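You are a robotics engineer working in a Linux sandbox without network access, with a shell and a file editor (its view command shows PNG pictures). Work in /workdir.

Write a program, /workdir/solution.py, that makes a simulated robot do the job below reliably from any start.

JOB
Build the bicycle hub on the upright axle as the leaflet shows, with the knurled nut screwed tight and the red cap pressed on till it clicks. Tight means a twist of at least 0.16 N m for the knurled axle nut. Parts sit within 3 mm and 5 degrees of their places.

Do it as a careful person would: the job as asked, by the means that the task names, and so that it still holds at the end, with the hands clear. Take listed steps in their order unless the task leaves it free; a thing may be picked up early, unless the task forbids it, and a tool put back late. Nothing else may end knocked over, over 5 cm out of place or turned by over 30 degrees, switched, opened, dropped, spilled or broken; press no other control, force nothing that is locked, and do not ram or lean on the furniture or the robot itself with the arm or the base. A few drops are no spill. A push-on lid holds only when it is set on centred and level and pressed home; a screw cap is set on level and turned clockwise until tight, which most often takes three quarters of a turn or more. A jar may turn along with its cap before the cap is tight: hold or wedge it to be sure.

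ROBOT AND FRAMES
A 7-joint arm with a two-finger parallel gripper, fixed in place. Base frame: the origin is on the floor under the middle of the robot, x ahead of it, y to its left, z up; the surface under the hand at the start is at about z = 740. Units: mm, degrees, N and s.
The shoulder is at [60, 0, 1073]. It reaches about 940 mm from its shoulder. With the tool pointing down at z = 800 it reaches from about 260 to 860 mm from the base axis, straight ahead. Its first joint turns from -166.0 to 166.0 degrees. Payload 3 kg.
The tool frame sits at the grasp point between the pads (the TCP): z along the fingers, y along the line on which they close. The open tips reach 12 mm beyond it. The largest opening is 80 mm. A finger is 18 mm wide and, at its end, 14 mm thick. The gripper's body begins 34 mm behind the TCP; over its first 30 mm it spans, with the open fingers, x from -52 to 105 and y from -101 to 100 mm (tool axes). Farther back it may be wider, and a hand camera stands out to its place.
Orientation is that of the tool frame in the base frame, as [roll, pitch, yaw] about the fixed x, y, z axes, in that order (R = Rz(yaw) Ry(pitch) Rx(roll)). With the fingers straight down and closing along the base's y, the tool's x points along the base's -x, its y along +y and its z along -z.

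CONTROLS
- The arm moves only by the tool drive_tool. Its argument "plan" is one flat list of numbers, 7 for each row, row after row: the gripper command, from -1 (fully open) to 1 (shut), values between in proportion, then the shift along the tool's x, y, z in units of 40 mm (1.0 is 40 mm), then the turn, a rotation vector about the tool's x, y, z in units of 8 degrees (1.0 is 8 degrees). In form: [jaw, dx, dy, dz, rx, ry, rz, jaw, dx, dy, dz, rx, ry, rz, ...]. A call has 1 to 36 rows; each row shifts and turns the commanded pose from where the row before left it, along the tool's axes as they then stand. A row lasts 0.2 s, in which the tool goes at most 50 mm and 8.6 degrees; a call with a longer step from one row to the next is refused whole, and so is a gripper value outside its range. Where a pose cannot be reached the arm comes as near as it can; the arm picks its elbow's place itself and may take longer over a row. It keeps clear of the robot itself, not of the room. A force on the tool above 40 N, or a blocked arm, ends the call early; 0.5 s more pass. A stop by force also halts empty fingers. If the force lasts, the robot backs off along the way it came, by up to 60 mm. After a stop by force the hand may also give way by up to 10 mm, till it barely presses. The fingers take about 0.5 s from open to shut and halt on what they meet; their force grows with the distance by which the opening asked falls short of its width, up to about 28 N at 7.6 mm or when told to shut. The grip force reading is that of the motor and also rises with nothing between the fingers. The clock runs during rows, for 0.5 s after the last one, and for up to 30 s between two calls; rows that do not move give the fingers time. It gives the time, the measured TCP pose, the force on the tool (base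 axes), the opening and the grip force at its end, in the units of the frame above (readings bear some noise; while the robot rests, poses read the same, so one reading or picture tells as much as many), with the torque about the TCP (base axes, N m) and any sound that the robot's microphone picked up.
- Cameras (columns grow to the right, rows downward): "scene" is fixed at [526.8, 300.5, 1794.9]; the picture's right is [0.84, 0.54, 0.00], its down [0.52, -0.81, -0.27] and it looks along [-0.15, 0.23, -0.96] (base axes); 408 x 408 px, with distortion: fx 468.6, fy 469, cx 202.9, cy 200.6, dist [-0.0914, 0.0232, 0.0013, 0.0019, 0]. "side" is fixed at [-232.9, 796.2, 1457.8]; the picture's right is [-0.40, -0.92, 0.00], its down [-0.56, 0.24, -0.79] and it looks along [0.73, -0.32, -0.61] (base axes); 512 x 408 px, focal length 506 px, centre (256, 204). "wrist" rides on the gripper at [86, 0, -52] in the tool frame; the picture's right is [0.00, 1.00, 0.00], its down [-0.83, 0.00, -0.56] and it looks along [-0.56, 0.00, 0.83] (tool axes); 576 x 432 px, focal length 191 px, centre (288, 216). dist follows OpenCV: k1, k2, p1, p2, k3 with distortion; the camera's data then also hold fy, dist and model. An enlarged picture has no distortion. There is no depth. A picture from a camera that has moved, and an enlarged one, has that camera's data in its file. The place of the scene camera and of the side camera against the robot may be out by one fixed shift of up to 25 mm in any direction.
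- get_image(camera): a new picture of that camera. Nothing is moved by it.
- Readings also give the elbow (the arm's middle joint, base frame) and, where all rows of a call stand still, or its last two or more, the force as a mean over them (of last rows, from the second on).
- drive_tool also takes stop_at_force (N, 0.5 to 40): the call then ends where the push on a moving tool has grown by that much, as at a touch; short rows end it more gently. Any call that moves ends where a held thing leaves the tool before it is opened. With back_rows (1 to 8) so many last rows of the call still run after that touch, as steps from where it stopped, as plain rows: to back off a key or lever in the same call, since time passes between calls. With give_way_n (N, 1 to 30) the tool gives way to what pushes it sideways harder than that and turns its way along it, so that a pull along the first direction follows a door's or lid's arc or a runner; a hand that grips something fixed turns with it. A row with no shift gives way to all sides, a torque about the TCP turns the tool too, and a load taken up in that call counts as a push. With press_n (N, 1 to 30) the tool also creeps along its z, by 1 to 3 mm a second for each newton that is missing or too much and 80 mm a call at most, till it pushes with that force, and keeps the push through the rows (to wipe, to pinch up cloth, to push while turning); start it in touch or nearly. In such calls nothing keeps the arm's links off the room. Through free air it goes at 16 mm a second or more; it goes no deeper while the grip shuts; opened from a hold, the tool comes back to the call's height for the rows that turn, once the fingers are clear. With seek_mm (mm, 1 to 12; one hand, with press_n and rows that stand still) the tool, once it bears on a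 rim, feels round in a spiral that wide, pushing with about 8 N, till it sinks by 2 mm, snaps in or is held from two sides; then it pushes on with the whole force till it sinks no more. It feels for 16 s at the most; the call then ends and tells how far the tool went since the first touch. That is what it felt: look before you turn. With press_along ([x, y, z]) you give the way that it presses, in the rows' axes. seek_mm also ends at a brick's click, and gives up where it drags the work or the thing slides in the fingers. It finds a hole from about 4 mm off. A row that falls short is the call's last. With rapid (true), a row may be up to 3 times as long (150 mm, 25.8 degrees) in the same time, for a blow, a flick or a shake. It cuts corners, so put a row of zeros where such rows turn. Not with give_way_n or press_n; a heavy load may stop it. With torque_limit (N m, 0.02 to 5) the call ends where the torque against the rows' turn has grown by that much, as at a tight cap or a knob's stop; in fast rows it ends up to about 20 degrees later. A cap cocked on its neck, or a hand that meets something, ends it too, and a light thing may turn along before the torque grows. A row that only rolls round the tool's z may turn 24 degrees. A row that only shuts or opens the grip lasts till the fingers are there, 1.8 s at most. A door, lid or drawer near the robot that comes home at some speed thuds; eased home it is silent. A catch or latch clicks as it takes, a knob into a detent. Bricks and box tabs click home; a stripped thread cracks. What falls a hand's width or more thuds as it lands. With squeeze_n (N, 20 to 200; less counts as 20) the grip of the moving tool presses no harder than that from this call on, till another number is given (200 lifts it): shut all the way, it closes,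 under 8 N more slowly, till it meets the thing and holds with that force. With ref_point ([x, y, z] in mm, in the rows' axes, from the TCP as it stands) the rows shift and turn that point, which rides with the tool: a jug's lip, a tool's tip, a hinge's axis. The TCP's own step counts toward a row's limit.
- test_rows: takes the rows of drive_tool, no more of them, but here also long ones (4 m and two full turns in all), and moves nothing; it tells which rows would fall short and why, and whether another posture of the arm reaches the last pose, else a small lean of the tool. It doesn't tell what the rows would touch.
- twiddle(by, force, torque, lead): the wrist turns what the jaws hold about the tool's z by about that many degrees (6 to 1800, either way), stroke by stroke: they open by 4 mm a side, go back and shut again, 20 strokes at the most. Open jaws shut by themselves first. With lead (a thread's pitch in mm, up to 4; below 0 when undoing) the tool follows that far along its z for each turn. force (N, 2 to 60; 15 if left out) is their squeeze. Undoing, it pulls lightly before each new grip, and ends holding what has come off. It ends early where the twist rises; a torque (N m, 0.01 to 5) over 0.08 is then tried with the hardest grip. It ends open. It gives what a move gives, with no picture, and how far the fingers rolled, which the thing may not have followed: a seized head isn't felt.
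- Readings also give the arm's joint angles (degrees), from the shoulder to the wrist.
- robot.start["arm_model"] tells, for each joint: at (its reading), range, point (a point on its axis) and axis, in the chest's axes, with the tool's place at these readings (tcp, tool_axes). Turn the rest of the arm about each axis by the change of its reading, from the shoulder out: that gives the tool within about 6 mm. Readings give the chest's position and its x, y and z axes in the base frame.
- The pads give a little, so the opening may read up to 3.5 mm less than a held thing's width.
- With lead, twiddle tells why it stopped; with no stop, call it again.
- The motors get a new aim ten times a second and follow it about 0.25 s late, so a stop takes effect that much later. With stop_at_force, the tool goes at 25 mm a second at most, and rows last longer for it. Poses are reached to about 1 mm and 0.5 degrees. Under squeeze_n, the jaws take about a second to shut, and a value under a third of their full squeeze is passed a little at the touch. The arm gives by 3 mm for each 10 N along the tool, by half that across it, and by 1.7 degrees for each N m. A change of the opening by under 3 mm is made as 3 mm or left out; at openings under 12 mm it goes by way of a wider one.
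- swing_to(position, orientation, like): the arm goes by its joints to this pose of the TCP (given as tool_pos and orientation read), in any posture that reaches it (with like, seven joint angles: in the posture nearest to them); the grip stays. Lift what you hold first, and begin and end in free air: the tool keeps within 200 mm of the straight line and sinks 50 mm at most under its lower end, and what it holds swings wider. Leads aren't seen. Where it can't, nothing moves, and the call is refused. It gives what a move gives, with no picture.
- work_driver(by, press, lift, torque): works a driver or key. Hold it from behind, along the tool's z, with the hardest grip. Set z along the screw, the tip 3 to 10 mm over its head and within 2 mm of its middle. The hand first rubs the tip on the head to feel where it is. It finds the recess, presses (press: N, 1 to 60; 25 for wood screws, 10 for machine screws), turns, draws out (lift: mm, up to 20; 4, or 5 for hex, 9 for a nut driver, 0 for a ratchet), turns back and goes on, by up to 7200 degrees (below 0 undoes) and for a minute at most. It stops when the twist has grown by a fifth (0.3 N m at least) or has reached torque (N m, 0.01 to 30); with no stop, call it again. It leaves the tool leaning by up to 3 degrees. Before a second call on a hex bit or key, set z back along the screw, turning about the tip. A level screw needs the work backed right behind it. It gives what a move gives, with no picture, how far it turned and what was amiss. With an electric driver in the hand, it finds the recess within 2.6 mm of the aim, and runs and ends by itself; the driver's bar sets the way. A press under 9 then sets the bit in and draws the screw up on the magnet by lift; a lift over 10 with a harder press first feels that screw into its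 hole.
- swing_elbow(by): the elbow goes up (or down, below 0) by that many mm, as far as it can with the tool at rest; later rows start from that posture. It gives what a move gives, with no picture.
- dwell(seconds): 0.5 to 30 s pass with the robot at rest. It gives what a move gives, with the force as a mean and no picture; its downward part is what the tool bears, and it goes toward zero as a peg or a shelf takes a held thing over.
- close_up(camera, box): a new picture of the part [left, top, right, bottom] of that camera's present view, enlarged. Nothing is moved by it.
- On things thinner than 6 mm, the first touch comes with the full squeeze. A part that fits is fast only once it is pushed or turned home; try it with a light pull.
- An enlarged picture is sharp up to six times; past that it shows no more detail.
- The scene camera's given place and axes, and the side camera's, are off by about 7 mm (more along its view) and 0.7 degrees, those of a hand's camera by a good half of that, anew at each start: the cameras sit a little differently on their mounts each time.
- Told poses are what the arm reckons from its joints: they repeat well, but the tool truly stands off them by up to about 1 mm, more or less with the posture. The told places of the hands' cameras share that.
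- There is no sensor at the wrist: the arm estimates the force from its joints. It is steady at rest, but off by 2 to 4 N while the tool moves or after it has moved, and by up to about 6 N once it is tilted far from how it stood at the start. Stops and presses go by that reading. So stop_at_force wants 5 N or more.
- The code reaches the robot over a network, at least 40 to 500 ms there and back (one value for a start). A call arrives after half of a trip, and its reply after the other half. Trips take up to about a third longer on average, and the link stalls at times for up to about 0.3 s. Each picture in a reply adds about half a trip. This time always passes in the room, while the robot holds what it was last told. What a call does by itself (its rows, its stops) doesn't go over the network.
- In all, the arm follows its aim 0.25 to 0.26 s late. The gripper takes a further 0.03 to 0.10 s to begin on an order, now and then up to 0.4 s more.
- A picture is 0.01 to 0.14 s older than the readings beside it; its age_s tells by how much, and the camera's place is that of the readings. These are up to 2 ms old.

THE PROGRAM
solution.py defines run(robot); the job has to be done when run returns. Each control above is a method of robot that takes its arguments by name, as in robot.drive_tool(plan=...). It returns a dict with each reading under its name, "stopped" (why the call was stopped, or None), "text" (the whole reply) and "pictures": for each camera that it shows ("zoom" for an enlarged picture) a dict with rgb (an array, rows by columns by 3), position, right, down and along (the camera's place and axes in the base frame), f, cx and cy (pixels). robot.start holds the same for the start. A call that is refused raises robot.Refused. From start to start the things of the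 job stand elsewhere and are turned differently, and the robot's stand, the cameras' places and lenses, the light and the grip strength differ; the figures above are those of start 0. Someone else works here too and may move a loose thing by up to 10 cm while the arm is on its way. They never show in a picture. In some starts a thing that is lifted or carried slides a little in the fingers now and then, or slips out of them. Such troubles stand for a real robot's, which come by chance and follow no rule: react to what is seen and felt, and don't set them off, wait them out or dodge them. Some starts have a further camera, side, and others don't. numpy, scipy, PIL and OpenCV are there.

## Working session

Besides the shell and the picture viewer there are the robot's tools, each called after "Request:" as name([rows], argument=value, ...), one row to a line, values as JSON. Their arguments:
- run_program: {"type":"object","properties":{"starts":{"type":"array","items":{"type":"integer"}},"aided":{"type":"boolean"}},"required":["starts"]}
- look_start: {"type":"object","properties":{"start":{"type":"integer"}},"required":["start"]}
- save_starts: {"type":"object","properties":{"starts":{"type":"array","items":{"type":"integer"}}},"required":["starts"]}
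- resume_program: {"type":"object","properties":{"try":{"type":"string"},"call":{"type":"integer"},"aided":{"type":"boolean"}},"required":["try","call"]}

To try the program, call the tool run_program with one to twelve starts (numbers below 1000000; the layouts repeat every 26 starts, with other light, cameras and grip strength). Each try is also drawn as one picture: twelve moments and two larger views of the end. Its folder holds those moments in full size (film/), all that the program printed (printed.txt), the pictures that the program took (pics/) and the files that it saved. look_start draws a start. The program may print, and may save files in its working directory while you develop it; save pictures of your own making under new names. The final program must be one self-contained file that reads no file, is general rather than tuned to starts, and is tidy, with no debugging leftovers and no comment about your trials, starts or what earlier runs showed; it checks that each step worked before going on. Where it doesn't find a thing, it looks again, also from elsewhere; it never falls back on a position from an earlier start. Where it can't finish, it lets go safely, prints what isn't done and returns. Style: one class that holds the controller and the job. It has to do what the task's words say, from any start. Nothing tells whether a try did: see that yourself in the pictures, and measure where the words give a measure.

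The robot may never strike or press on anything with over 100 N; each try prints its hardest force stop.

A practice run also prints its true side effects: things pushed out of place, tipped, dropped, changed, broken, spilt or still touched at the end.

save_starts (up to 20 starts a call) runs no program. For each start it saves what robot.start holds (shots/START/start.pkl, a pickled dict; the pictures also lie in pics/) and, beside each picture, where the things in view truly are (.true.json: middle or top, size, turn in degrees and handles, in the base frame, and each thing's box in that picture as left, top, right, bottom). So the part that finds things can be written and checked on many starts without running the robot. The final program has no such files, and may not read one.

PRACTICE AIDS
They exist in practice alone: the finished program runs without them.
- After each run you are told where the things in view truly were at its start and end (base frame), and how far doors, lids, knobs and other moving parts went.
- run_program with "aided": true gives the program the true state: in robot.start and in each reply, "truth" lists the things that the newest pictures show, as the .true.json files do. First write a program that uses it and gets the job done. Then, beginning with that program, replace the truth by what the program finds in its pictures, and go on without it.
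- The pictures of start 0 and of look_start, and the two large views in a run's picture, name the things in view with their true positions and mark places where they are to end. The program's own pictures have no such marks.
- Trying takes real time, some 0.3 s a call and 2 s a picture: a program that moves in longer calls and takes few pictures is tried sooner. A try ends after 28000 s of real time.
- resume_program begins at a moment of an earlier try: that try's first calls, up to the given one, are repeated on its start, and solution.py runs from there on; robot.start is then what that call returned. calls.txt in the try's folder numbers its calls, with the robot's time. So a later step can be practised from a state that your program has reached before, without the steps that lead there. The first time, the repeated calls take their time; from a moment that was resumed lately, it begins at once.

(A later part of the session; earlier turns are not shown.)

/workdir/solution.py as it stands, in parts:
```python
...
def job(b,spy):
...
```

View /workdir/dev/a.png

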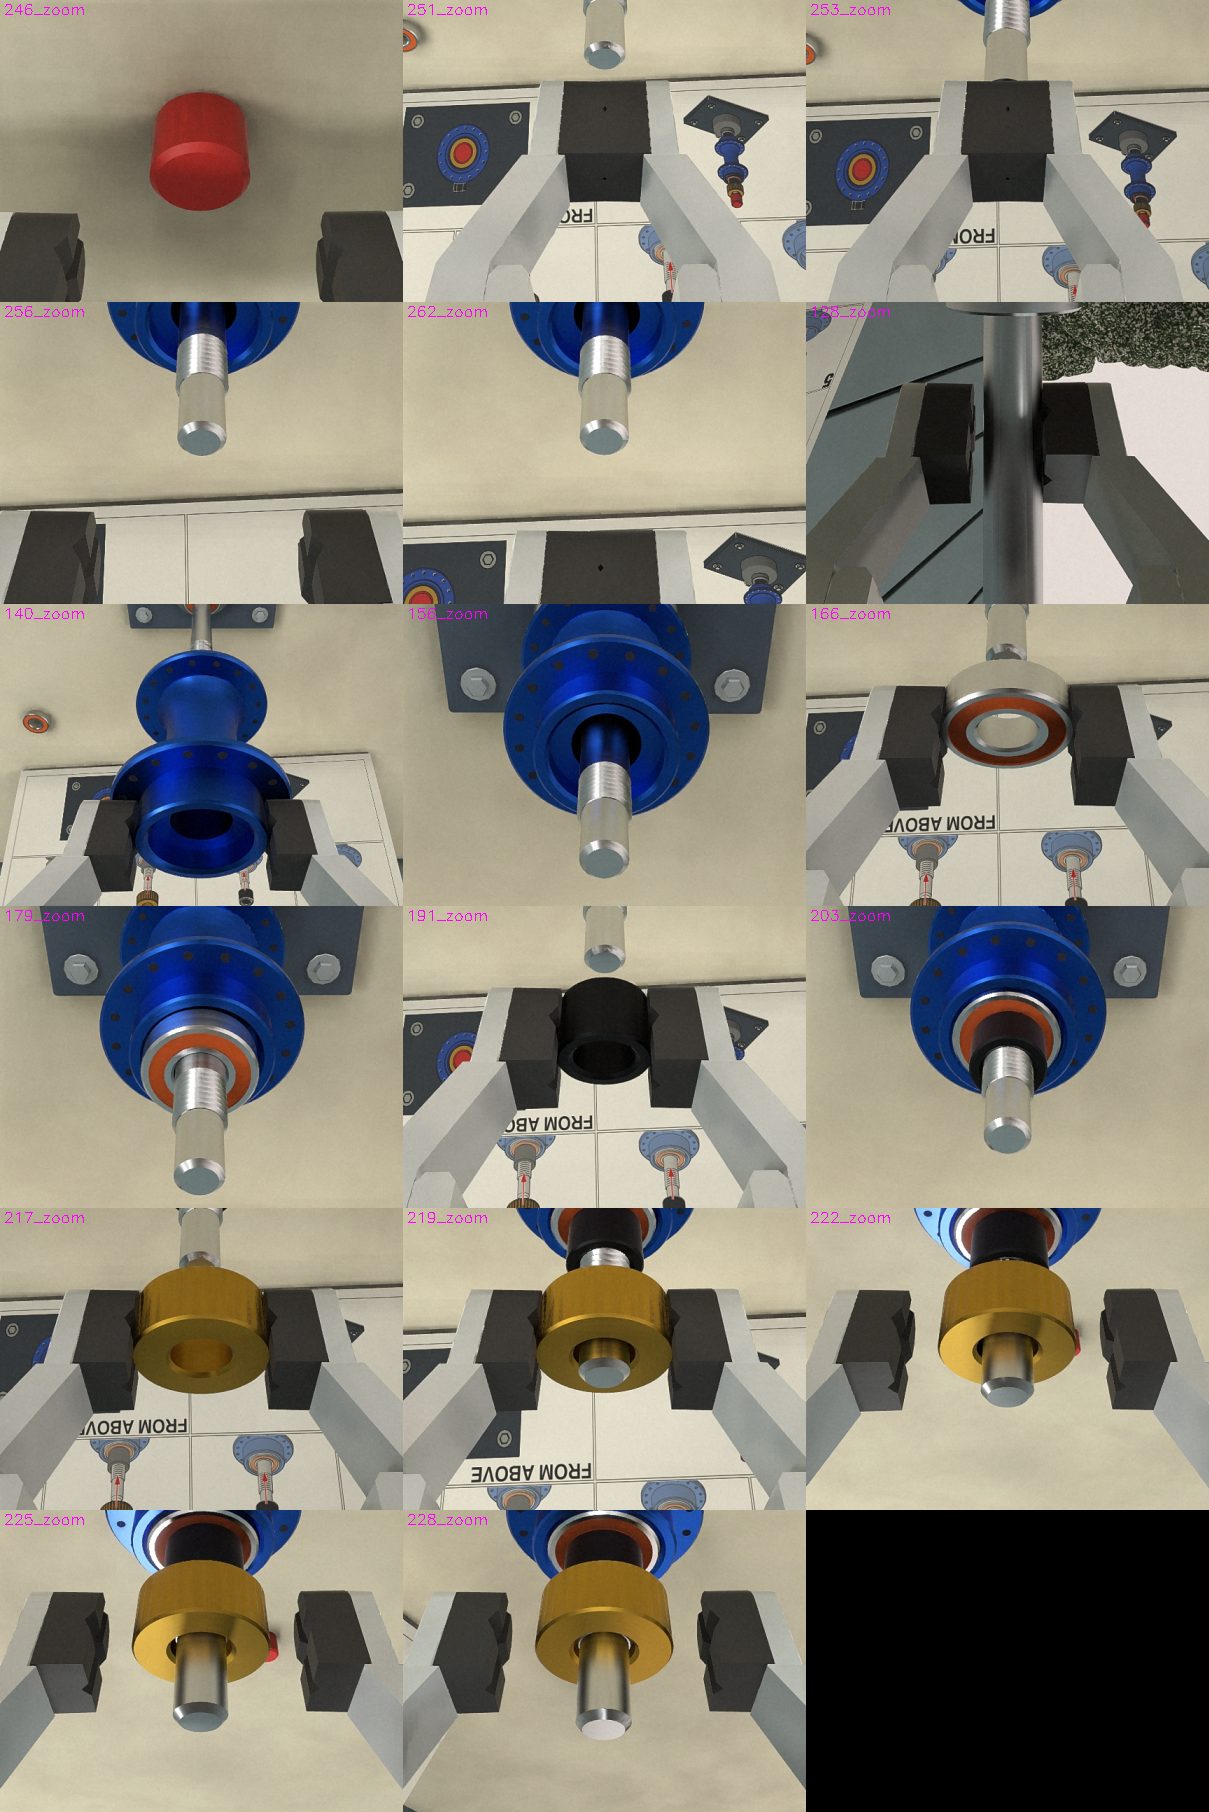

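```bash
mkdir -p /workdir/src; cd /workdir/src; cat > a_head.py <<'EOF'
"""Builds the bicycle hub on the upright axle.

The hand camera is calibrated on the four washers of the axle holder, which also gives the axle's
place. Each part is found by its colour, measured from close by, stood upright if it is not,
threaded on the axle and driven home. Touch and sight check every step.

Units are mm, degrees and N. Heights in the tables below count from the table top.
"""
from collections import namedtuple
from itertools import permutations

import cv2
import numpy as np
from scipy.optimize import least_squares
from scipy.spatial.transform import Rotation

# A hand pose: heading is the way the hand camera faces, lean tips the fingers that way.
Pose = namedtuple('Pose', 'pos heading lean')
# A part: axis points to the end that belongs on top.
Part = namedtuple('Part', 'kind centre axis')

UP = np.array([0.0, 0.0, 1.0])
SHOULDER = np.array([60.0, 0.0, 1073.0])
TABLE = 740.0
TIP = 12.0                  # the finger tips reach this far beyond the TCP
PAD = 9.0                   # half the width of a finger

# The axle holder.
PLATE = np.array([45.0, 65.0, 10.0])
BOLTS = np.array([[-31, -51], [-31, 51], [31, 51], [31, -51]], float)
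WASHER_RADIUS, WASHER_TOP = 7.0, 11.3
AXLE_TOP = 162.3
AXLE = [(25, 10), (25, 22), (14, 22), (14, 35), (6, 35), (6, 150), (5, 150), (5, 165)]

# The parts' outlines as (radius, height over the middle), from the bottom up.
OUTLINES = {
    'spacer': [(9, -6.5), (9, 6.5)],
    'bearing': [(13.5, -4), (13.5, 4)],
    'shell': [(18, -36), (18, -25), (26, -25), (26, -22), (15, -18), (15, 18), (26, 22), (26, 25), (18, 25), (18, 36)],
    'nut': [(13.5, -6), (13.5, 6)],
    'cap': [(9.5, -7.5), (9.5, 6), (8, 7.5)],
}
SHELL_FLANGE = 23.5

# The leaflet's steps: the part, and the height of its top once it is home.
STEPS = [('spacer', 48), ('bearing', 56), ('shell', 121), ('bearing', 122), ('spacer', 135), ('nut', 148), ('cap', 168.5)]
NUT_TWIST, NUT_PITCH = 0.3, 1.5

# The leaflet leans back on its stand.
LEAFLET_WIDTH, LEAFLET_DEPTH, LEAFLET_HEIGHT = 420.0, 193.0, 265.0


# ---- geometry ----

def wrap(angle):
    return (angle + 180.0) % 360.0 - 180.0


def turn2(angle):
    c, s = np.cos(np.radians(angle)), np.sin(np.radians(angle))
    return np.array([[c, -s], [s, c]])


def way(angle):
    """The level unit vector that points along a heading."""
    return np.array([np.cos(np.radians(angle)), np.sin(np.radians(angle)), 0.0])


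def heading_of(vector):
    return np.degrees(np.arctan2(vector[1], vector[0]))


def azimuth(point):
    """The heading from the shoulder to a point."""
    return heading_of(point[:2] - SHOULDER[:2])


def apart(a, b):
    """The level distance between two points."""
    return np.hypot(a[0] - b[0], a[1] - b[1])


def at(point, z):
    return np.array([point[0], point[1], z], float)


def raised(pose, by):
    return pose._replace(pos=pose.pos + by * UP)


def attitude(heading, lean):
    return Rotation.from_euler('ZY', [heading, 180.0 - lean], degrees=True).as_matrix()


def tip_depth(lean):
    """How far the lowest edge of the fingers lies under the TCP."""
    return TIP * np.cos(np.radians(lean)) + PAD * abs(np.sin(np.radians(lean)))


def within_reach(pose):
    """Whether the arm's wrist stays comfortably short of full stretch."""
    along = attitude(pose.heading, pose.lean)[:, 2]
    arm = pose.pos - 210 * along - SHOULDER
    return np.hypot(arm @ along, np.linalg.norm(np.cross(arm, along)) - 88) < 710


def circle(centre, radius, axis=UP, count=60):
    """Points round a circle, and their outward directions."""
    across = np.cross(axis, [0.6, 0.8, 0.3])
    across /= np.linalg.norm(across)
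    angle = np.linspace(0, 2 * np.pi, count, endpoint=False)[:, None]
    outward = np.cos(angle) * across + np.sin(angle) * np.cross(axis, across)
    return centre + radius * outward, outward


def turned_surface(outline, centre, axis=UP):
    """Points, about 6 mm apart, on the surface that an outline sweeps round an axis."""
    rings = [ring for a, b in zip(outline, outline[1:]) for ring in np.linspace(a, b, 2 + int(apart(a, b) / 6))]
    return np.concatenate([circle(centre + height * axis, radius, axis, int(radius) + 5)[0] for radius, height in rings])


def surface(part):
    return turned_surface(OUTLINES[part.kind], part.centre, part.axis)


def half_height(kind):
    return OUTLINES[kind][-1][1]


def widest(kind):
    return max(radius for radius, _ in OUTLINES[kind])


def is_lying(part):
    return abs(part.axis[2]) < 0.5


def is_upright(part):
    return part.axis[2] > 0.5

EOF
cat > b_vision.py <<'EOF'

# ---- pictures ----

def project(pic, points):
    """Pixel positions of points in the base frame."""
    ray = np.asarray(points, float) - pic['position']
    depth = np.maximum(ray @ pic['along'], 1e-3)
    x, y = ray @ pic['right'] / depth, ray @ pic['down'] / depth
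    if 'dist' in pic:
        k1, k2, p1, p2, k3 = pic['dist']
        r2 = np.minimum(x * x + y * y, 4.0)
        k = 1 + r2 * (k1 + r2 * (k2 + r2 * k3))
        x, y = x * k + 2 * p1 * x * y + p2 * (r2 + 2 * x * x), y * k + p1 * (r2 + 2 * y * y) + 2 * p2 * x * y
    return np.stack([pic['cx'] + pic['f'] * x, pic['cy'] + pic.get('fy', pic['f']) * y], -1)


def pixels_per_mm(pic, point):
    return pic['f'] / max((point - pic['position']) @ pic['along'], 1.0)


def inside(pic, uv, margin=0):
    height, width = pic['rgb'].shape[:2]
    return np.all((uv > margin) & (uv < [width - margin, height - margin]), -1)


def sample(image, uv):
    """The image's values at a two-dimensional array of pixel positions."""
    uv = (np.clip(uv, -1e4, 1e4) - 0.5).astype(np.float32)
    return cv2.remap(image, uv[..., 0], uv[..., 1], cv2.INTER_LINEAR, borderMode=cv2.BORDER_REPLICATE)


def remounted(pic, mount):
    """A picture of the hand camera, with the camera's place corrected by a shift and a turn."""
    turn = Rotation.from_rotvec(mount[3:], degrees=True).as_matrix()
    right, down, along = (np.stack([pic['right'], pic['down'], pic['along']], 1) @ turn).T
    return dict(pic, position=pic['position'] + pic['tool_axes'] @ mount[:3], right=right, down=down, along=along)


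def lightness(pic):
    return np.log(pic['rgb'].astype(np.float32)[..., :2].mean(2) + 20)


def level_grid(centre, half, step, z):
    xs, ys = (middle + np.arange(-reach, reach + step, step) for middle, reach in zip(centre, half))
    return np.stack(np.broadcast_arrays(xs[:, None], ys[None, :], z), -1)


def find_plate(pic, centre, half, step):
    """The dark plate with four bright washers, near centre: its middle, heading and washers, or None."""
    grid = level_grid(centre, half, step, centre[2])
    uv = project(pic, grid)
    grey = sample(lightness(pic), uv)
    across = np.arange(-int(13 / step), int(13 / step) + 1) * step
    radius, angle = np.hypot(across[:, None], across), np.arctan2(across[:, None], across)

    def mean(mask):
        return cv2.filter2D(grey, -1, (mask / mask.sum()).astype(np.float32))

    def levels(points):
        return sample(grey, ((points - grid[0, 0, :2]) / step + 0.5)[None, :, ::-1])

    around = [mean((radius > 8.5) & (radius < 11.5) & (np.cos(angle - k * np.pi / 3) > 0.8)) for k in range(6)]
    shine = inside(pic, uv, 2) * (mean(radius < 5) - np.max(around, 0))
    peaks = (shine > 0.08) & (shine >= cv2.dilate(shine, np.ones((int(12 / step),) * 2)))
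    order = np.argsort(-shine[peaks])[:60]
    spots, strength = grid[peaks][order, :2], shine[peaks][order]
    face = np.array([[x, y] for x in (-16, 0, 16) for y in (-56, -44, 44, 56)])
    rim = np.array([[x, y] for x in (-30, 0, 30) for y in (-78, 78)] + [[x, y] for x in (-58, 58) for y in (-50, -25, 25, 50)])
    best, found = 0.0, None
    for first, second in permutations(spots, 2):
        size = apart(first, second) / (2 * BOLTS[2, 1])
        if abs(size - 1) > 0.09:
            continue
        heading = heading_of(second - first) - 90
        axes = turn2(heading) * size
        middle = (first + second) / 2 + axes @ [BOLTS[2, 0], 0]
        gap = np.linalg.norm((middle + BOLTS @ axes.T)[:, None] - spots, axis=2)
        hit = gap.min(1) < 6
        score = strength[gap.argmin(1)][hit].sum()
        if hit.sum() < 3 or score <= best:
            continue
        if np.median(levels(middle + rim @ axes.T)) - np.percentile(levels(middle + face @ axes.T), 75) > 0.3:
            heading = azimuth(middle) + (heading - azimuth(middle) + 90) % 180 - 90
            best, found = score, (middle, heading, middle + size * BOLTS @ turn2(heading).T)
    return found


def find_edges(pic, image, points, outward, reach):
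    """Where the image darkens most on the way out across a circle: pixels, normals and contrast."""
    uv = project(pic, points)
    normal = (np.roll(uv, -1, 0) - np.roll(uv, 1, 0))[:, ::-1] * [1, -1]
    side = np.sign((normal * (project(pic, points + 0.1 * outward) - uv)).sum(1))
    normal *= (side / np.linalg.norm(normal, axis=1))[:, None]
    steps = np.arange(-reach - 1.5, reach + 1.6, 0.5)
    line = sample(image, uv[:, None] + steps[None, :, None] * normal[:, None])
    fall = line[:, :-4] - line[:, 4:]
    rows, peak = np.arange(len(uv)), np.clip(fall.argmax(1), 1, fall.shape[1] - 2)
    before, top, after = (fall[rows, peak + k] for k in (-1, 0, 1))
    shift = steps[peak + 2] + 0.5 * np.clip(0.5 * (before - after) / np.minimum(before - 2 * top + after, -1e-6), -1, 1)
    return uv + shift[:, None] * normal, normal, top * inside(pic, uv, 3)


def fit_washer(pic, centre):
    """The pixel position of the middle of the washer near centre, or None."""
    image = cv2.GaussianBlur(lightness(pic), (0, 0), 0.8)
    scale = pixels_per_mm(pic, centre)

    def rim(x):
        return circle(at(x, centre[2]), x[2])

    def misfit(x, edge, normal, clear):
        return np.r_[((project(pic, rim(x)[0]) - edge) * normal).sum(1)[clear] / scale, x[2] - WASHER_RADIUS]

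    x = at(centre, WASHER_RADIUS)
    for reach in (3.5, 1.5, 0.8):
        edge, normal, contrast = find_edges(pic, image, *rim(x), max(2, reach * scale))
        clear = contrast > max(0.4 * np.percentile(contrast, 75), 0.04)
        if clear.sum() < 30:
            return None
        fit = least_squares(misfit, x, loss='cauchy', f_scale=0.15 * reach, args=(edge, normal, clear))
        x = fit.x
    if (np.abs(fit.fun) < 0.25).sum() < 46 or abs(x[2] - WASHER_RADIUS) > 0.7:
        return None
    return project(pic, at(x, centre[2]))


def fit_mount(sights, guess):
    """Fits the camera's mount (6 numbers) and the plate (x, y, z, heading) to the washers seen.

    Returns the fit and how far each sighting is off it.
    """
    def misses(x):
        out = []
        for pic, bolt, uv in sights:
            pic, point = remounted(pic, x[:6]), at(x[6:8] + turn2(x[9]) @ bolt, x[8])
            out.append((project(pic, point) - uv) / pixels_per_mm(pic, point))
        return np.array(out)

    def misfit(x):
        return np.r_[x[:3] / 6, x[3:6] / 0.4, x[8] - TABLE - WASHER_TOP, misses(x).ravel() / 0.15]

    x = least_squares(misfit, guess, loss='soft_l1').x
    return x, np.linalg.norm(misses(x), axis=1)


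def leaflet_points(foot, heading, across, up):
    """Points on the leaflet; across counts to the reader's right, up from 0 at its foot to 1 at its top."""
    slope = LEAFLET_DEPTH * way(heading) + LEAFLET_HEIGHT * UP
    return foot + np.multiply.outer(across, way(heading - 90)) + np.multiply.outer(up, slope)

EOF
cat > c_robot.py <<'EOF'

class HubBuilder:
    """The controller and the job."""

    def __init__(self, robot):
        self.robot = robot
        self.jaw = -1.0
        self.mount = np.zeros(6)    # the hand camera's offset from its given place
        self.axle = None            # the axle's line, at the table top
        self.facing = 0.0           # the heading from the table's front to its back
        self.leaflet = None         # the middle of its foot, and its heading
        self.loose = []             # the parts on the table
        self.fitted = []            # the parts on the axle
        self.load = None            # the held part's surface, in the tool frame
        self.note(robot.start)
        self.rebase()
        pic = self.snap()
        self.lens = dict(pic, position=(pic['position'] - self.pos) @ self.axes, tool_axes=np.eye(3),
                         **{name: pic[name] @ self.axes for name in ('right', 'down', 'along')})

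    # ---- the arm ----

    def note(self, reply):
        self.reply = reply
        self.pos = np.array(reply['tool_pos'], float)
        self.axes = Rotation.from_euler('xyz', reply['orientation'], degrees=True).as_matrix()
        self.width = reply['width']
        return reply

    def rebase(self):
        """Takes the measured pose for the commanded one, from which the rows of a call count."""
        heading = heading_of(self.axes[:, 1]) - 90
        lean = np.degrees(np.arctan2(self.axes[:, 2] @ way(heading), -self.axes[2, 2]))
        self.aim, self.aim_axes = Pose(self.pos, heading, lean), self.axes

    def rows(self, path, step=40.0):
        """The rows that take the tool along a path of poses, and the pose that each of them ends at."""
        rows, poses, start, axes = [], [], self.aim, self.aim_axes
        wrist = self.reply['joint angles'][6]
        for goal in path:
            wrist += wrap(azimuth(goal.pos) - azimuth(start.pos))
            turn = wrap(goal.heading - start.heading)
            if abs(turn) > 10 and not -207 < wrist - turn < 117:
                turn -= 360 * np.sign(turn)
            shift, tip = goal.pos - start.pos, goal.lean - start.lean
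            count = int(max(np.linalg.norm(shift) / step, np.hypot(turn, tip) / 7.5)) + 1
            for share in np.arange(1, count + 1) / count:
                poses.append(Pose(start.pos + share * shift, start.heading + share * turn, start.lean + share * tip))
                after = attitude(*poses[-1][1:])
                roll = Rotation.from_matrix(axes.T @ after).as_rotvec(degrees=True)
                rows.append([self.jaw, *(shift @ axes / count / 40), *(roll / 8)])
                axes = after
            start, wrist = goal, wrist - turn
        return rows, poses

    def still(self, count):
        return [[self.jaw, 0, 0, 0, 0, 0, 0]] * count

    def drive(self, rows, **options):
        """Runs rows; True if nothing stopped them."""
        self.heard = ''
        for first in range(0, len(rows), 36):
            reply = self.note(self.robot.drive_tool(plan=np.ravel(rows[first:first + 36]).tolist(), **options))
            self.heard += str(reply.get('heard', ''))
            if reply['stopped']:
                self.rebase()
                return False
        return True

    def move(self, *path, step=40.0, rest=1, **options):
        """Moves along a path of poses; True if nothing stopped the tool."""
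        arrived = self.drive(self.rows(path, step)[0] + self.still(rest), **options)
        if arrived:
            self.aim, self.aim_axes = path[-1], attitude(*path[-1][1:])
        return arrived

    def can_follow(self, path):
        """Whether the arm's joints allow a path."""
        plan = np.ravel(self.rows(path, step=120.0)[0])
        try:
            return len(plan) <= 7 * 36 and 'would fall short' not in self.robot.test_rows(plan=plan.tolist())['text']
        except self.robot.Refused:
            return False

    def set_jaws(self, width):
        self.jaw = 1 - width / 40
        self.drive(self.still(4))

    def lower(self, pose, force, step=3.0):
        """Goes to a pose, or until the push has grown by force; True if the tool met something."""
        return not self.move(pose, step=step, rest=2, stop_at_force=force)

    def rise(self, z):
        """Goes straight up to at least that height."""
        return self.move(self.aim._replace(pos=at(self.aim.pos, max(z, self.pos[2]))), step=25.0)

    # ---- keeping clear ----

    def hand_boxes(self, width):
        """The hand as boxes in the tool frame: their low corners and their high corners."""
        half = width / 2
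        boxes = np.array([
            [(-PAD, half, -TIP), (PAD, half + 15, TIP)], [(-PAD, -half - 15, -TIP), (PAD, -half, TIP)],
            [(-11, half, -34), (11, half + 27, -TIP)], [(-11, -half - 27, -34), (11, -half, -TIP)],
            [(-24, -101, -50), (24, 101, -34)], [(-31, -104, -105), (31, 104, -50)],
            [(-53, -18, -95), (-24, 18, -45)], [(-55, -55, -270), (55, 55, -105)],
            [(24, -12, -100), (90, 12, -58)], [(72, -16, -85), (96, 16, -44)], [(90, -16, -85), (108, 16, -58)]], float)
        boxes[-2:] += self.mount[:3]
        return boxes[:, 0], boxes[:, 1]

    def obstacles(self, but=None):
        """Points on all that stands on the table."""
        plate = level_grid((0, 0), PLATE[:2], 10.0, 0.0).reshape(-1, 3)[:, :2] @ turn2(self.facing).T
        points = [self.axle + np.c_[plate, np.full(len(plate), PLATE[2])], turned_surface(AXLE, self.axle)]
        points += [circle(self.axle + at(turn2(self.facing) @ bolt, 16), 5, count=6)[0] for bolt in BOLTS]
        points += [surface(part) for part in self.loose + self.fitted if part is not but]
        foot, heading = self.leaflet
        across, up = np.meshgrid(np.linspace(-0.5, 0.5, 36) * (LEAFLET_WIDTH + 12), np.linspace(0, 1.02, 28))
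        points.append(leaflet_points(foot - 6 * way(heading), heading, across.ravel(), up.ravel()))
        return np.concatenate(points)

    def clearance(self, poses, points, width, load=None):
        """The least distance from the hand, and from a load in it, to the points; from the hand's body to the table."""
        low, high = self.hand_boxes(width)
        if load is not None:
            low, high = np.vstack([low, load.min(0)]), np.vstack([high, load.max(0)])
        middle, half = (low + high) / 2, (high - low) / 2
        least = 50.0
        for pose in poses:
            axes = attitude(pose.heading, pose.lean)
            local = (points - pose.pos) @ axes
            local = local[np.all((local > low.min(0) - least) & (local < high.max(0) + least), 1)]
            gaps = np.linalg.norm(np.maximum(np.abs(local[:, None] - middle) - half, 0), axis=2)
            bottoms = pose.pos[2] + middle @ axes[2] - half @ np.abs(axes[2])
            least = min(least, gaps.min(initial=least), bottoms[4:11].min() - self.axle[2])
        return least

    def route(self, goal):
        """A path up, across and down to a pose, no higher than it has to be; None if there is none."""
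        def upright(pose):
            beyond = max(apart(pose.pos, SHOULDER) - 740, 0)
            return Pose(pose.pos - beyond * way(azimuth(pose.pos)), pose.heading, 0.0)

        points = self.obstacles()
        lowest = max(self.aim.pos[2], goal.pos[2])
        for z in np.arange(lowest, max(lowest + 1, self.axle[2] + 400), 25.0):
            first, last = (pose._replace(pos=at(pose.pos, z)) for pose in (self.aim, goal))
            turns = abs(wrap(last.heading - first.heading)) > 20
            across = [first, *(upright(pose) for pose in (first, last) if turns and abs(pose.lean) > 3), last]
            poses = self.rows(across, step=20.0)[1][len(self.rows([first], step=20.0)[1]):]
            if self.clearance(poses, points, max(self.width, 40 * (1 - self.jaw)), self.load) > 18:
                return across + [goal]
        return None

    def go(self, goal):
        """Travels to a pose in free air; True if the tool got there."""
        path = self.route(goal)
        if path is None or not self.move(*path):
            return False
        if np.linalg.norm(self.pos - goal.pos) > 2.0:
            self.rebase()
            return self.move(goal) and np.linalg.norm(self.pos - goal.pos) < 3.0
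        return True

    def first_feasible(self, poses, above):
        """The first of the poses that the arm can come down to from that far above it, with its number."""
        for number, pose in enumerate(poses[:25]):
            path = self.route(raised(pose, above))
            if path and self.can_follow(path + [pose]):
                return number, pose
        return None, None

    # ---- looking ----

    def snap(self):
        return remounted(dict(self.robot.get_image(camera='wrist')['pictures']['wrist'], tool_axes=self.axes), self.mount)

    def enlarge(self, middle, half):
        """An enlarged picture of the hand camera, as the robot gives it."""
        size = np.array(self.lens['rgb'].shape[1::-1])
        half = np.clip(half, size[0] / 12, size[0] / 2 - 1) * size / size[0]
        middle = np.clip(middle, half, size - half)
        box = np.r_[middle - half, middle + half].tolist()
        return dict(self.robot.close_up(camera='wrist', box=box)['pictures']['zoom'], tool_axes=self.axes)

    def zoom(self, point, span):
        """An enlarged picture that reaches span to either side of a point, as the robot gives it."""
        lens, local = remounted(self.lens, self.mount), (point - self.pos) @ self.axes
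        return self.enlarge(project(lens, local), span * pixels_per_mm(lens, local))

    def spot_plate(self):
        """The plate's rough place and heading, from the fixed cameras or else from the hand's."""
        region = np.array([550.0, 0.0, TABLE + WASHER_TOP]), (550, 900), 1.5
        for camera in ('scene', 'side'):
            pic = self.robot.start['pictures'].get(camera)
            plate = pic and find_plate(pic, *region)
            if plate:
                yield plate
        here = azimuth(self.pos)
        for heading in sorted((-60, -30, 0, 30, 60), key=lambda heading: abs(heading - here)):
            self.rise(TABLE + 370)
            self.move(Pose(at(SHOULDER + 480 * way(heading), TABLE + 370), heading, 0.0))
            plate = find_plate(remounted(self.zoom(at(SHOULDER + 600 * way(heading), TABLE), 330), self.mount), *region)
            if plate:
                yield plate

    def find_axle(self):
        """Looks at the plate's washers from several sides, which gives both the axle's and the camera's place."""
        views = [(60, 290, 0, 0), (0, 215, -80, 0), (0, 215, 0, 20), (0, 215, 90, 0), (0, 215, 45, -15), (0, 200, 0, 0),
                 (20, 230, -40, 10), (20, 230, 70, 10), (-20, 220, 130, 0)]
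        for middle, heading, _ in self.spot_plate():
            x, sights = np.r_[np.zeros(6), middle, TABLE + WASHER_TOP, heading], []
            for count, (back, height, turn, lean) in enumerate(views, 1):
                self.move(Pose(at(x[6:8], TABLE + height) - back * way(x[9]), x[9] + turn, lean), rest=2)
                raw = self.zoom(x[6:9], 95 if sights else 140)
                pic = remounted(raw, x[:6])
                plate = find_plate(pic, x[6:9], (120, 120), 1.0)
                if plate:
                    washers = [(bolt, fit_washer(pic, at(guess, x[8]))) for bolt, guess in zip(BOLTS, plate[2])]
                    sights += [(raw, bolt, uv) for bolt, uv in washers if uv is not None]
                if not sights:
                    break
                x, misses = fit_mount(sights, x)
                if count >= 6 and (misses < 0.4).sum() >= max(16, 0.7 * len(sights)):
                    x, _ = fit_mount([sight for sight, miss in zip(sights, misses) if miss < 0.4], x)
                    self.mount, self.axle, self.facing = x[:6], at(x[6:8], x[8] - WASHER_TOP), x[9]
                    return
        raise RuntimeError('the axle holder was not found')

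    def over_axle(self, height, back=0.0, left=0.0, turn=0.0, lean=0.0):
        """A pose given in the table's own directions."""
        return Pose(self.axle + height * UP - back * way(self.facing) + left * way(self.facing + 90), self.facing + turn, lean)

    def ground(self, point):
        """The height of what a part at that place stands on: the plate or the table."""
        on_plate = np.all(np.abs((point[:2] - self.axle[:2]) @ turn2(self.facing)) < PLATE[:2])
        return self.axle[2] + on_plate * PLATE[2]

EOF
cat > d_look.py <<'EOF'
    def find_leaflet(self):
        self.move(self.over_axle(290, back=60, lean=35))
        self.enlarge(np.array([288, 190]), 200)
        t = [t for t in self.robot.truth if t['name'] == 'leaflet'][0]
        heading = t['yaw'] + 90
        self.leaflet = at(t['centre'], self.axle[2]) - LEAFLET_DEPTH / 2 * way(heading), heading

    def true_parts(self):
        out = []
        for t in self.robot.truth:
            kind = [k for k in OUTLINES if k in t['name']]
            if kind and t['centre'][2] < 790 and apart(t['centre'], self.axle) > 12:
                axis = UP if t['tilt'] < 30 or (t['tilt'] > 150 and kind[0] != 'cap') else -UP if t['tilt'] > 150 else way(t['yaw'])
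                out.append(Part(kind[0], np.array(t['centre'], float), axis))
        return out

    def survey(self, view):
        self.go(self.over_axle(360, back=150))
        self.snap()
        self.loose = self.true_parts()
        if not self.fitted:
            for u in (96, 288, 480):
                for v in (72, 216):
                    self.enlarge(np.array([u, v]), 100)

    def inspect(self, part):
        self.zoom(part.centre, 30 + widest(part.kind) + half_height(part.kind))
        near = [p for p in self.true_parts() if p.kind == part.kind and apart(p.centre, part.centre) < 25]
        return near[0] if near else None

    def top_on_axle(self, kind, home):
        self.go(self.over_axle(215, back=50))
        self.zoom(self.axle + (home + AXLE_TOP) / 2 * UP, 70)
        tops = [t['foot_top_z'][1] - self.axle[2] for t in self.robot.truth if kind in t['name'] and apart(t['centre'], self.axle) < 3 and t['foot_top_z'][1] - self.axle[2] > home - 5]
        return tops[0] if tops else None

EOF
cat > e_job.py <<'EOF'
    # ---- taking a part ----

    @staticmethod
    def grip_width(part):
        """The part's width where the fingers hold it: an upright shell is held by its boss, a lying one by a flange."""
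        return 2 * (widest(part.kind) if is_lying(part) else OUTLINES[part.kind][0][0])

    def grip_pose(self, part, heading, lean):
        """The pose that holds a part as deeply as the table, or the shell's flange, lets the fingers go."""
        centre, floor = part.centre, self.ground(part.centre) + 0.5
        if part.kind == 'shell' and is_lying(part):
            centre, floor = centre + SHELL_FLANGE * part.axis, centre[2] - TIP
        elif part.kind == 'shell':
            floor = centre[2] + SHELL_FLANGE + 3
        side = np.sign(lean)
        edge = attitude(heading, lean) @ [side * PAD, 0, TIP]
        return Pose(at(centre, floor) - edge - side * PAD * max(1 - abs(lean) / 45, 0) * way(heading), heading, lean)

    def ways_to_take(self, part):
        """Yields (cost, part, heading, lean to take it with, lean to set it down with, or None to carry it to the axle).

        Taking a part with one lean and setting it down with another tips it over.
        """
        forward, backward = ((30, -55), (-45, 45)) if part.kind == 'shell' else ((22, -48), (-45, 24))
        shifts = [(5 + abs(lean) / 10, lean, lean) for lean in (-15, -25, -35, -45, 15, 25)]
        if is_lying(part):
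            for axis in (part.axis,) if part.kind == 'cap' else (part.axis, -part.axis):
                end, heading = part._replace(axis=axis), heading_of(axis)
                yield 0, end, heading + 180, *forward
                yield 1, end, heading, *backward
                for cost, lean, _ in [(4, 0, 0)] + shifts:
                    yield from ((cost, end, heading + turn, lean, lean) for turn in (0, 180))
            return
        ways = [(0, 0, None)] if is_upright(part) else [(0, *forward), (1, *backward), (4, 0, 0)]
        for turn in range(-90, 196, 15):
            for cost, lean, after in ways + shifts:
                yield cost + abs(turn) / 150, part, azimuth(part.centre) + turn, lean, after

    def plan_grip(self, part, shunned):
        """The best way to take a part: the pose, the opening, the part as held, and the lean to set it down with."""
        points, plans = self.obstacles(but=part), []
        for cost, end, heading, lean, after in self.ways_to_take(part):
            pose = self.grip_pose(end, heading, lean)
            if not within_reach(pose):
                continue
            cost += 3 * sum(abs(wrap(heading - other)) < 40 for other in shunned)
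            for spare in (18, 8):
                opening = self.grip_width(part) + spare
                room = self.clearance([raised(pose, by) for by in range(0, 160, 20)], points, opening)
                if room > 2.5:
                    plans.append((cost + (spare < 18) + max(16 - room, 0) / 5, pose, opening, end, after))
                    break
        plans.sort(key=lambda plan: plan[0])
        number, _ = self.first_feasible([plan[1] for plan in plans], self.look_height(part))
        return None if number is None else plans[number][1:]

    @staticmethod
    def look_height(part):
        """How far over its grip the hand looks at a part: so that the fingers stay above the tallest loose one."""
        return 50.0 if part.kind == 'shell' and not is_lying(part) else 85.0

    def replace(self, part, seen):
        self.loose = [other for other in self.loose if other is not part] + ([seen] if seen else [])

    def close_in(self, part):
        """Brings the hand over a part until a look from there confirms the plan; the part as seen and the plan."""
        shunned = []
        for _ in range(6):
            plan = self.plan_grip(part, shunned)
            if plan is None:
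                break
            pose, opening, end, after = plan
            self.set_jaws(opening)
            if not self.go(raised(pose, self.look_height(part))):
                break
            seen = self.inspect(part)
            if seen is None:
                shunned.append(pose.heading)
                if len(shunned) > 1:
                    break
                continue
            self.replace(part, seen)
            agreement = seen.axis @ end.axis
            same = apart(seen.centre, part.centre) < 12 and (agreement if part.kind == 'cap' else abs(agreement)) > 0.99
            part = seen
            if same:
                end = seen._replace(axis=seen.axis * np.sign(agreement))
                turn = wrap(heading_of(end.axis) - heading_of(plan[2].axis)) if is_lying(end) else 0.0
                pose = self.grip_pose(end, pose.heading + turn, pose.lean)
                if within_reach(pose) and self.clearance([pose], self.obstacles(but=part), opening) > 2.5:
                    return part, (pose, opening, end, after)
        return part, None

    def holds(self, width):
        return -4.0 < self.width - width < 2.0

    def take(self, part, pose):
        """Comes down round a part and shuts the fingers; True if they hold it."""
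        self.move(raised(pose, self.look_height(part) - 5))
        blocked = self.lower(raised(pose, 12), 8, step=5.0) or self.lower(pose, 8, step=2.0)
        if not blocked or self.pos[2] < pose.pos[2] + 2:
            opening = self.width
            self.set_jaws(0)
            if self.holds(self.grip_width(part)):
                self.replace(part, None)
                self.load = (surface(part) - self.pos) @ self.axes
                return True
            self.set_jaws(opening)
        self.rise(pose.pos[2] + self.look_height(part))
        return False

    def let_go(self, width):
        self.set_jaws(min(width + 16, 80))
        self.load = None

    def set_down(self, lean):
        """Sets the held part down on a free, handy spot of the table, with that lean of the hand."""
        points, width, plans = self.obstacles(), self.width, []
        for back in (-60, 0, 60, 110):
            for left in (-280, -220, -160, -100, 100, 160, 220, 280):
                spot = self.over_axle(0, back, left).pos
                room = np.hypot(*(points - spot)[:, :2].T).min()
                cost = max(110 - room, 0) / 20 + abs(apart(spot, SHOULDER) - 560) / 60 + apart(spot, self.pos) / 300
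                for turn in (180, 135, 90, 45, 0, -45):
                    heading = azimuth(spot) + turn
                    depth = max(tip_depth(lean), -(self.load @ attitude(heading, lean)[2]).min())
                    pose = Pose(spot + depth * UP, heading, lean)
                    if room > 45 and within_reach(pose):
                        plans.append((cost + abs(wrap(heading - self.aim.heading)) / 200, pose))
        plans.sort(key=lambda plan: plan[0])
        clear = [pose for _, pose in plans[:80] if self.clearance([pose, raised(pose, 60)], points, width + 16) > 4]
        _, pose = self.first_feasible(clear, 30)
        if pose is None:
            raise RuntimeError('there is no free spot to set a part down on')
        if self.go(raised(pose, 30)) and self.holds(width):
            self.lower(raised(pose, -3), 6, step=2.0)
        elif self.holds(width):
            raise RuntimeError('the arm was stopped on its way')
        self.let_go(width)
        self.rise(self.pos[2] + 70)

    def fetch(self, kind):
        """Ends with an upright part of that kind in the upright hand, after re-standing it if need be; True if so."""
        view, tried = 0, []
        for _ in range(14):
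            known = [part for part in self.loose if part.kind == kind and all(apart(part.centre, spot) > 15 for spot in tried)]
            if not known:
                if view == 6:
                    return False
                self.survey(view)
                view += 1
                continue
            part, plan = self.close_in(min(known, key=lambda part: apart(part.centre, self.axle)))
            if plan is None:
                tried.append(part.centre)
                continue
            pose, _, _, after = plan
            if self.take(part, pose):
                if after is None:
                    return True
                self.set_down(after)
            view, tried = 0, []
            self.survey(view)
        return False

    # ---- fitting a part ----

    def thread_on(self, kind, home):
        """Carries the held part to the axle, lowers it over the tip and lets go; True if it went on."""
        width, hang = self.width, self.load[:, 2].max()
        heading = self.aim.heading + azimuth(self.axle) - azimuth(self.pos)

        def bottom_at(height):
            return Pose(self.axle + (height + hang) * UP, heading, 0.0)

        # As low as the palm, the fingers or the part's own seat allow.
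        goal = bottom_at({'spacer': max(home - 13, 122), 'bearing': 136, 'shell': 57, 'nut': 142, 'cap': 153}[kind])
        if self.go(bottom_at(AXLE_TOP + 24)) and self.move(bottom_at(AXLE_TOP + 8), rest=2):
            met = self.lower(bottom_at(AXLE_TOP - 6), 6, step=1.5)
            if met and self.holds(width) and self.pos[2] > bottom_at(AXLE_TOP - 3).pos[2]:
                self.drive(self.still(2), press_n=10, seek_mm=5)
                self.rebase()
            if self.holds(width) and self.pos[2] < bottom_at(AXLE_TOP - 3).pos[2]:
                self.lower(goal, 26 if kind == 'bearing' else 7, step=2.0)
                self.let_go(width)
                return True
        if self.holds(width):
            self.rise(self.pos[2] + 25)
            self.set_down(0.0)
        else:
            self.let_go(width)
        return False

    def push_down(self, home, opening, force=30, lean=0.0, heading=None):
        """Pushes on the stack with the finger tips, astride the axle; the height at which they came to rest."""
        heading = self.aim.heading if heading is None else heading
        edge = attitude(heading, lean) @ [PAD * np.sign(lean), 0, TIP]

        def tips_at(height):
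            return Pose(self.axle + height * UP - edge, heading, lean)

        self.go(tips_at(AXLE_TOP + 30))
        self.set_jaws(opening)
        self.move(tips_at(max(AXLE_TOP, home) + 10), rest=2)
        rows = self.rows([tips_at(home + 4)], step=5.0)[0]
        rows += [[self.jaw, *(-UP @ attitude(heading, lean) / 40), 0, 0, 0]] * 14
        if self.drive(rows, stop_at_force=force):
            self.aim = tips_at(home - 10)
        rest = (self.pos + edge - self.axle)[2]
        self.rise(tips_at(AXLE_TOP + 30).pos[2])
        return rest

    def push_low_bearing(self, home):
        """Pushes the first bearing down to its spacer. The palm would meet the axle, so the hand leans far over."""
        lean, opening, plans = 55.0, 17.0, []
        points = self.obstacles()
        points = points[np.hypot(*(points - self.axle)[:, :2].T) > 16]
        for turn in range(-90, 151, 15):
            heading = azimuth(self.axle) + turn
            pose = Pose(self.axle + home * UP - attitude(heading, lean) @ [PAD, 0, TIP], heading, lean)
            room = self.clearance([raised(pose, by) for by in range(0, 140, 20)], points, opening)
            if within_reach(pose) and room > 3:
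                plans.append((abs(turn - 55) / 40 + max(12 - room, 0), pose))
        self.rise(self.axle[2] + AXLE_TOP + 45)
        _, pose = self.first_feasible([pose for _, pose in sorted(plans, key=lambda plan: plan[0])], AXLE_TOP + 30 - home)
        if pose is None:
            raise RuntimeError('the hand has no room beside the axle')
        return self.push_down(home, opening, force=34, lean=lean, heading=pose.heading)

    def tighten_nut(self):
        """Turns the nut, with the fingers round it, until the twist rises; True if it did."""
        for _ in range(6):
            reply = self.note(self.robot.twiddle(by=1800, force=20, torque=NUT_TWIST, lead=NUT_PITCH))
            self.jaw = 1 - self.width / 40
            self.rebase()
            if reply['stopped']:
                return 'torque' in reply['stopped']
        return False

    def drive_home(self, kind, home):
        """Brings the part that is on the axle to its seat; True if the fingers feel it there."""
        low = home < 100
        if kind == 'nut' and not self.tighten_nut():
            return False
        self.rise(self.axle[2] + AXLE_TOP + 45)
        if low:
            return kind == 'spacer' or abs(self.push_low_bearing(home) - home) < 2.5
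        opening = {'shell': 24, 'bearing': 17, 'spacer': 14, 'nut': 17, 'cap': 0}[kind]
        rest = self.push_down(home, opening)
        self.robot.say('rest', kind, rest, home, self.heard)
        return abs(rest - home) < 2.5

    def fit(self, kind, home):
        """One step of the leaflet."""
        on_axle = False
        for _ in range(6):
            if not on_axle:
                if not self.fetch(kind):
                    raise RuntimeError(f'no {kind} was found within reach')
                on_axle = self.thread_on(kind, home)
            felt = on_axle and self.drive_home(kind, home)
            top = self.top_on_axle(kind, home)
            if felt and top is not None and abs(top - home) < 3:
                self.fitted.append(Part(kind, self.axle + (home - half_height(kind)) * UP, UP))
                return
            on_axle = top is not None
            if not on_axle:
                self.survey(0)
        raise RuntimeError(f'the {kind} did not go home')

    def build(self):
        self.find_axle()
        self.find_leaflet()
        for kind, home in STEPS:
            self.robot.say('STEP', kind)
            self.fit(kind, home)
        self.go(self.over_axle(300, back=80))

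EOF
cat > z_dev.py <<'EOF'

def run(robot):
    spy = Spy(robot); spy.owner = b = HubBuilder.__new__(HubBuilder)
    try:
        b.__init__(spy); b.build()
        print('ok', b.axle.round(1), b.mount.round(1))
    except RuntimeError as e: print('FAILED', e)
    finally: spy.close()
EOF
cat > ../dev/devlog.py <<'EOF'

import pickle as _pk
class Spy:
    """Development only: records every reply."""
    def __init__(s, robot):
        s._r=robot; s.start=robot.start; s.Refused=robot.Refused; s.f=open('trace.txt','w'); s.n=0; s.pics=[]; s.truth=robot.start.get('truth'); s.owner=None; s.old={}
    def say(s,*a):
        print('    #',*a,file=s.f); s.f.flush()
    def __getattr__(s,name):
        def fn(**k):
            import sys
            fr=sys._getframe(1); who=[]
            while fr and len(who)<5:
                if fr.f_code.co_name not in ('drive','move','<module>','enlarge','run','build','fit'): who.append(fr.f_code.co_name)
                if fr.f_code.co_name=='run': break
                fr=fr.f_back
            who='<'.join(who[:3])
            r=getattr(s._r,name)(**k); s.n+=1
            if r.get('truth'): s.truth=r['truth']
            opts={a:b for a,b in k.items() if a not in('plan','box','camera')}
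            o=s.owner
            if 'tool_pos' in r:
                extra=[l[:150] for l in r['text'].split('\n') if not l.startswith('stop') and l.split(':')[0] not in ('time','tool_pos','orientation','contact_force','mean force','moment','width','grasp_force','joint angles','elbow','chest position','chest axes',"joints allow a turn about the tool's z of")]
                print(s.n,who,len(k.get('plan',[]))//7,list(opts.values()) or '','t',r['time'],r['tool_pos'],[round(a) for a in r['orientation']],'F',[round(a) for a in r['contact_force']],'w',r['width'],'q',[round(q) for q in r['joint angles']],(r['stopped'] or '').split('; the commanded')[0][:110],extra or '',file=s.f)
            else: print(s.n,who,name,r['text'][:120] if name=='test_rows' else '',file=s.f)
            for t in r.get('truth') or []:
                key=(t['name'],tuple(t['centre']),t['tilt'])
                if key not in s.old and s.n>1 and t['size'][0]<60 and t['size'][2]<80: print('      truth',t['name'],t['centre'],'yaw',t['yaw'],'tilt',t['tilt'],file=s.f)
                s.old[key]=1
            for c,p in (r.get('pictures') or {}).items():
                s.pics.append(dict(p,n=s.n,who=who,kind=c,pos=o.pos,tool_axes=o.axes,mount=o.mount.copy(),width=o.width,truth=r.get('truth'),state={a:getattr(o,a) for a in ('axle','facing','leaflet','colour') if hasattr(o,a)},fitted=[tuple(p) for p in o.fitted],loose=[tuple(p) for p in o.loose]))
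            s.f.flush()
            return r
        return fn
    def close(s): _pk.dump(s.pics,open('pics.pkl','wb'))
EOF
cd /workdir; cat src/a_head.py src/b_vision.py src/c_robot.py src/d_look.py src/e_job.py dev/devlog.py src/z_dev.py > solution.py; python -c "import ast;ast.parse(open('solution.py').read())"; python --version; df -h /workdir | tail -1; nproc
```

```text
Python 3.13.15
/dev/vda        252G  1.7G   80G   3% /
2
```

Request:
run_program(starts=[1], aided=true)

```text
start 1: the program ran to its end; ended at 198 s after 113 calls; force stops 3, the hardest at 44 N; side effects: none; picture: runs/012_start1/film.png
truly, at the start (base frame, mm): axle spacer middle [473.0, 161.0, 746.0], turned -6.0 degrees; sealed bearing middle [676.0, 76.0, 744.0], turned -44.0 degrees; hub shell middle [597.0, 375.0, 776.0], turned -23.0 degrees; sealed bearing middle [383.0, -118.0, 744.0], turned -2.0 degrees; axle spacer middle [627.0, -35.0, 746.0], turned -148.0 degrees; knurled axle nut middle [552.0, 188.0, 746.0], turned 153.0 degrees; axle end cap middle [538.0, -24.0, 747.0], turned -144.0 degrees
truly, at the end (base frame, mm): axle spacer middle [570.0, 80.0, 781.0], turned -19.0 degrees; sealed bearing middle [570.0, 80.0, 883.0], turned -39.0 degrees; hub shell middle [597.0, 375.0, 776.0], turned -23.0 degrees; sealed bearing middle [383.0, -118.0, 744.0], turned -2.0 degrees; axle spacer middle [627.0, -35.0, 746.0], turned -148.0 degrees; knurled axle nut middle [552.0, 188.0, 746.0], turned 153.0 degrees; axle end cap middle [538.0, -24.0, 747.0], turned -144.0 degrees; leaflet middle [867.0, -7.0, 873.0], turned -96.0 degrees
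FAILED the bearing did not go home
```

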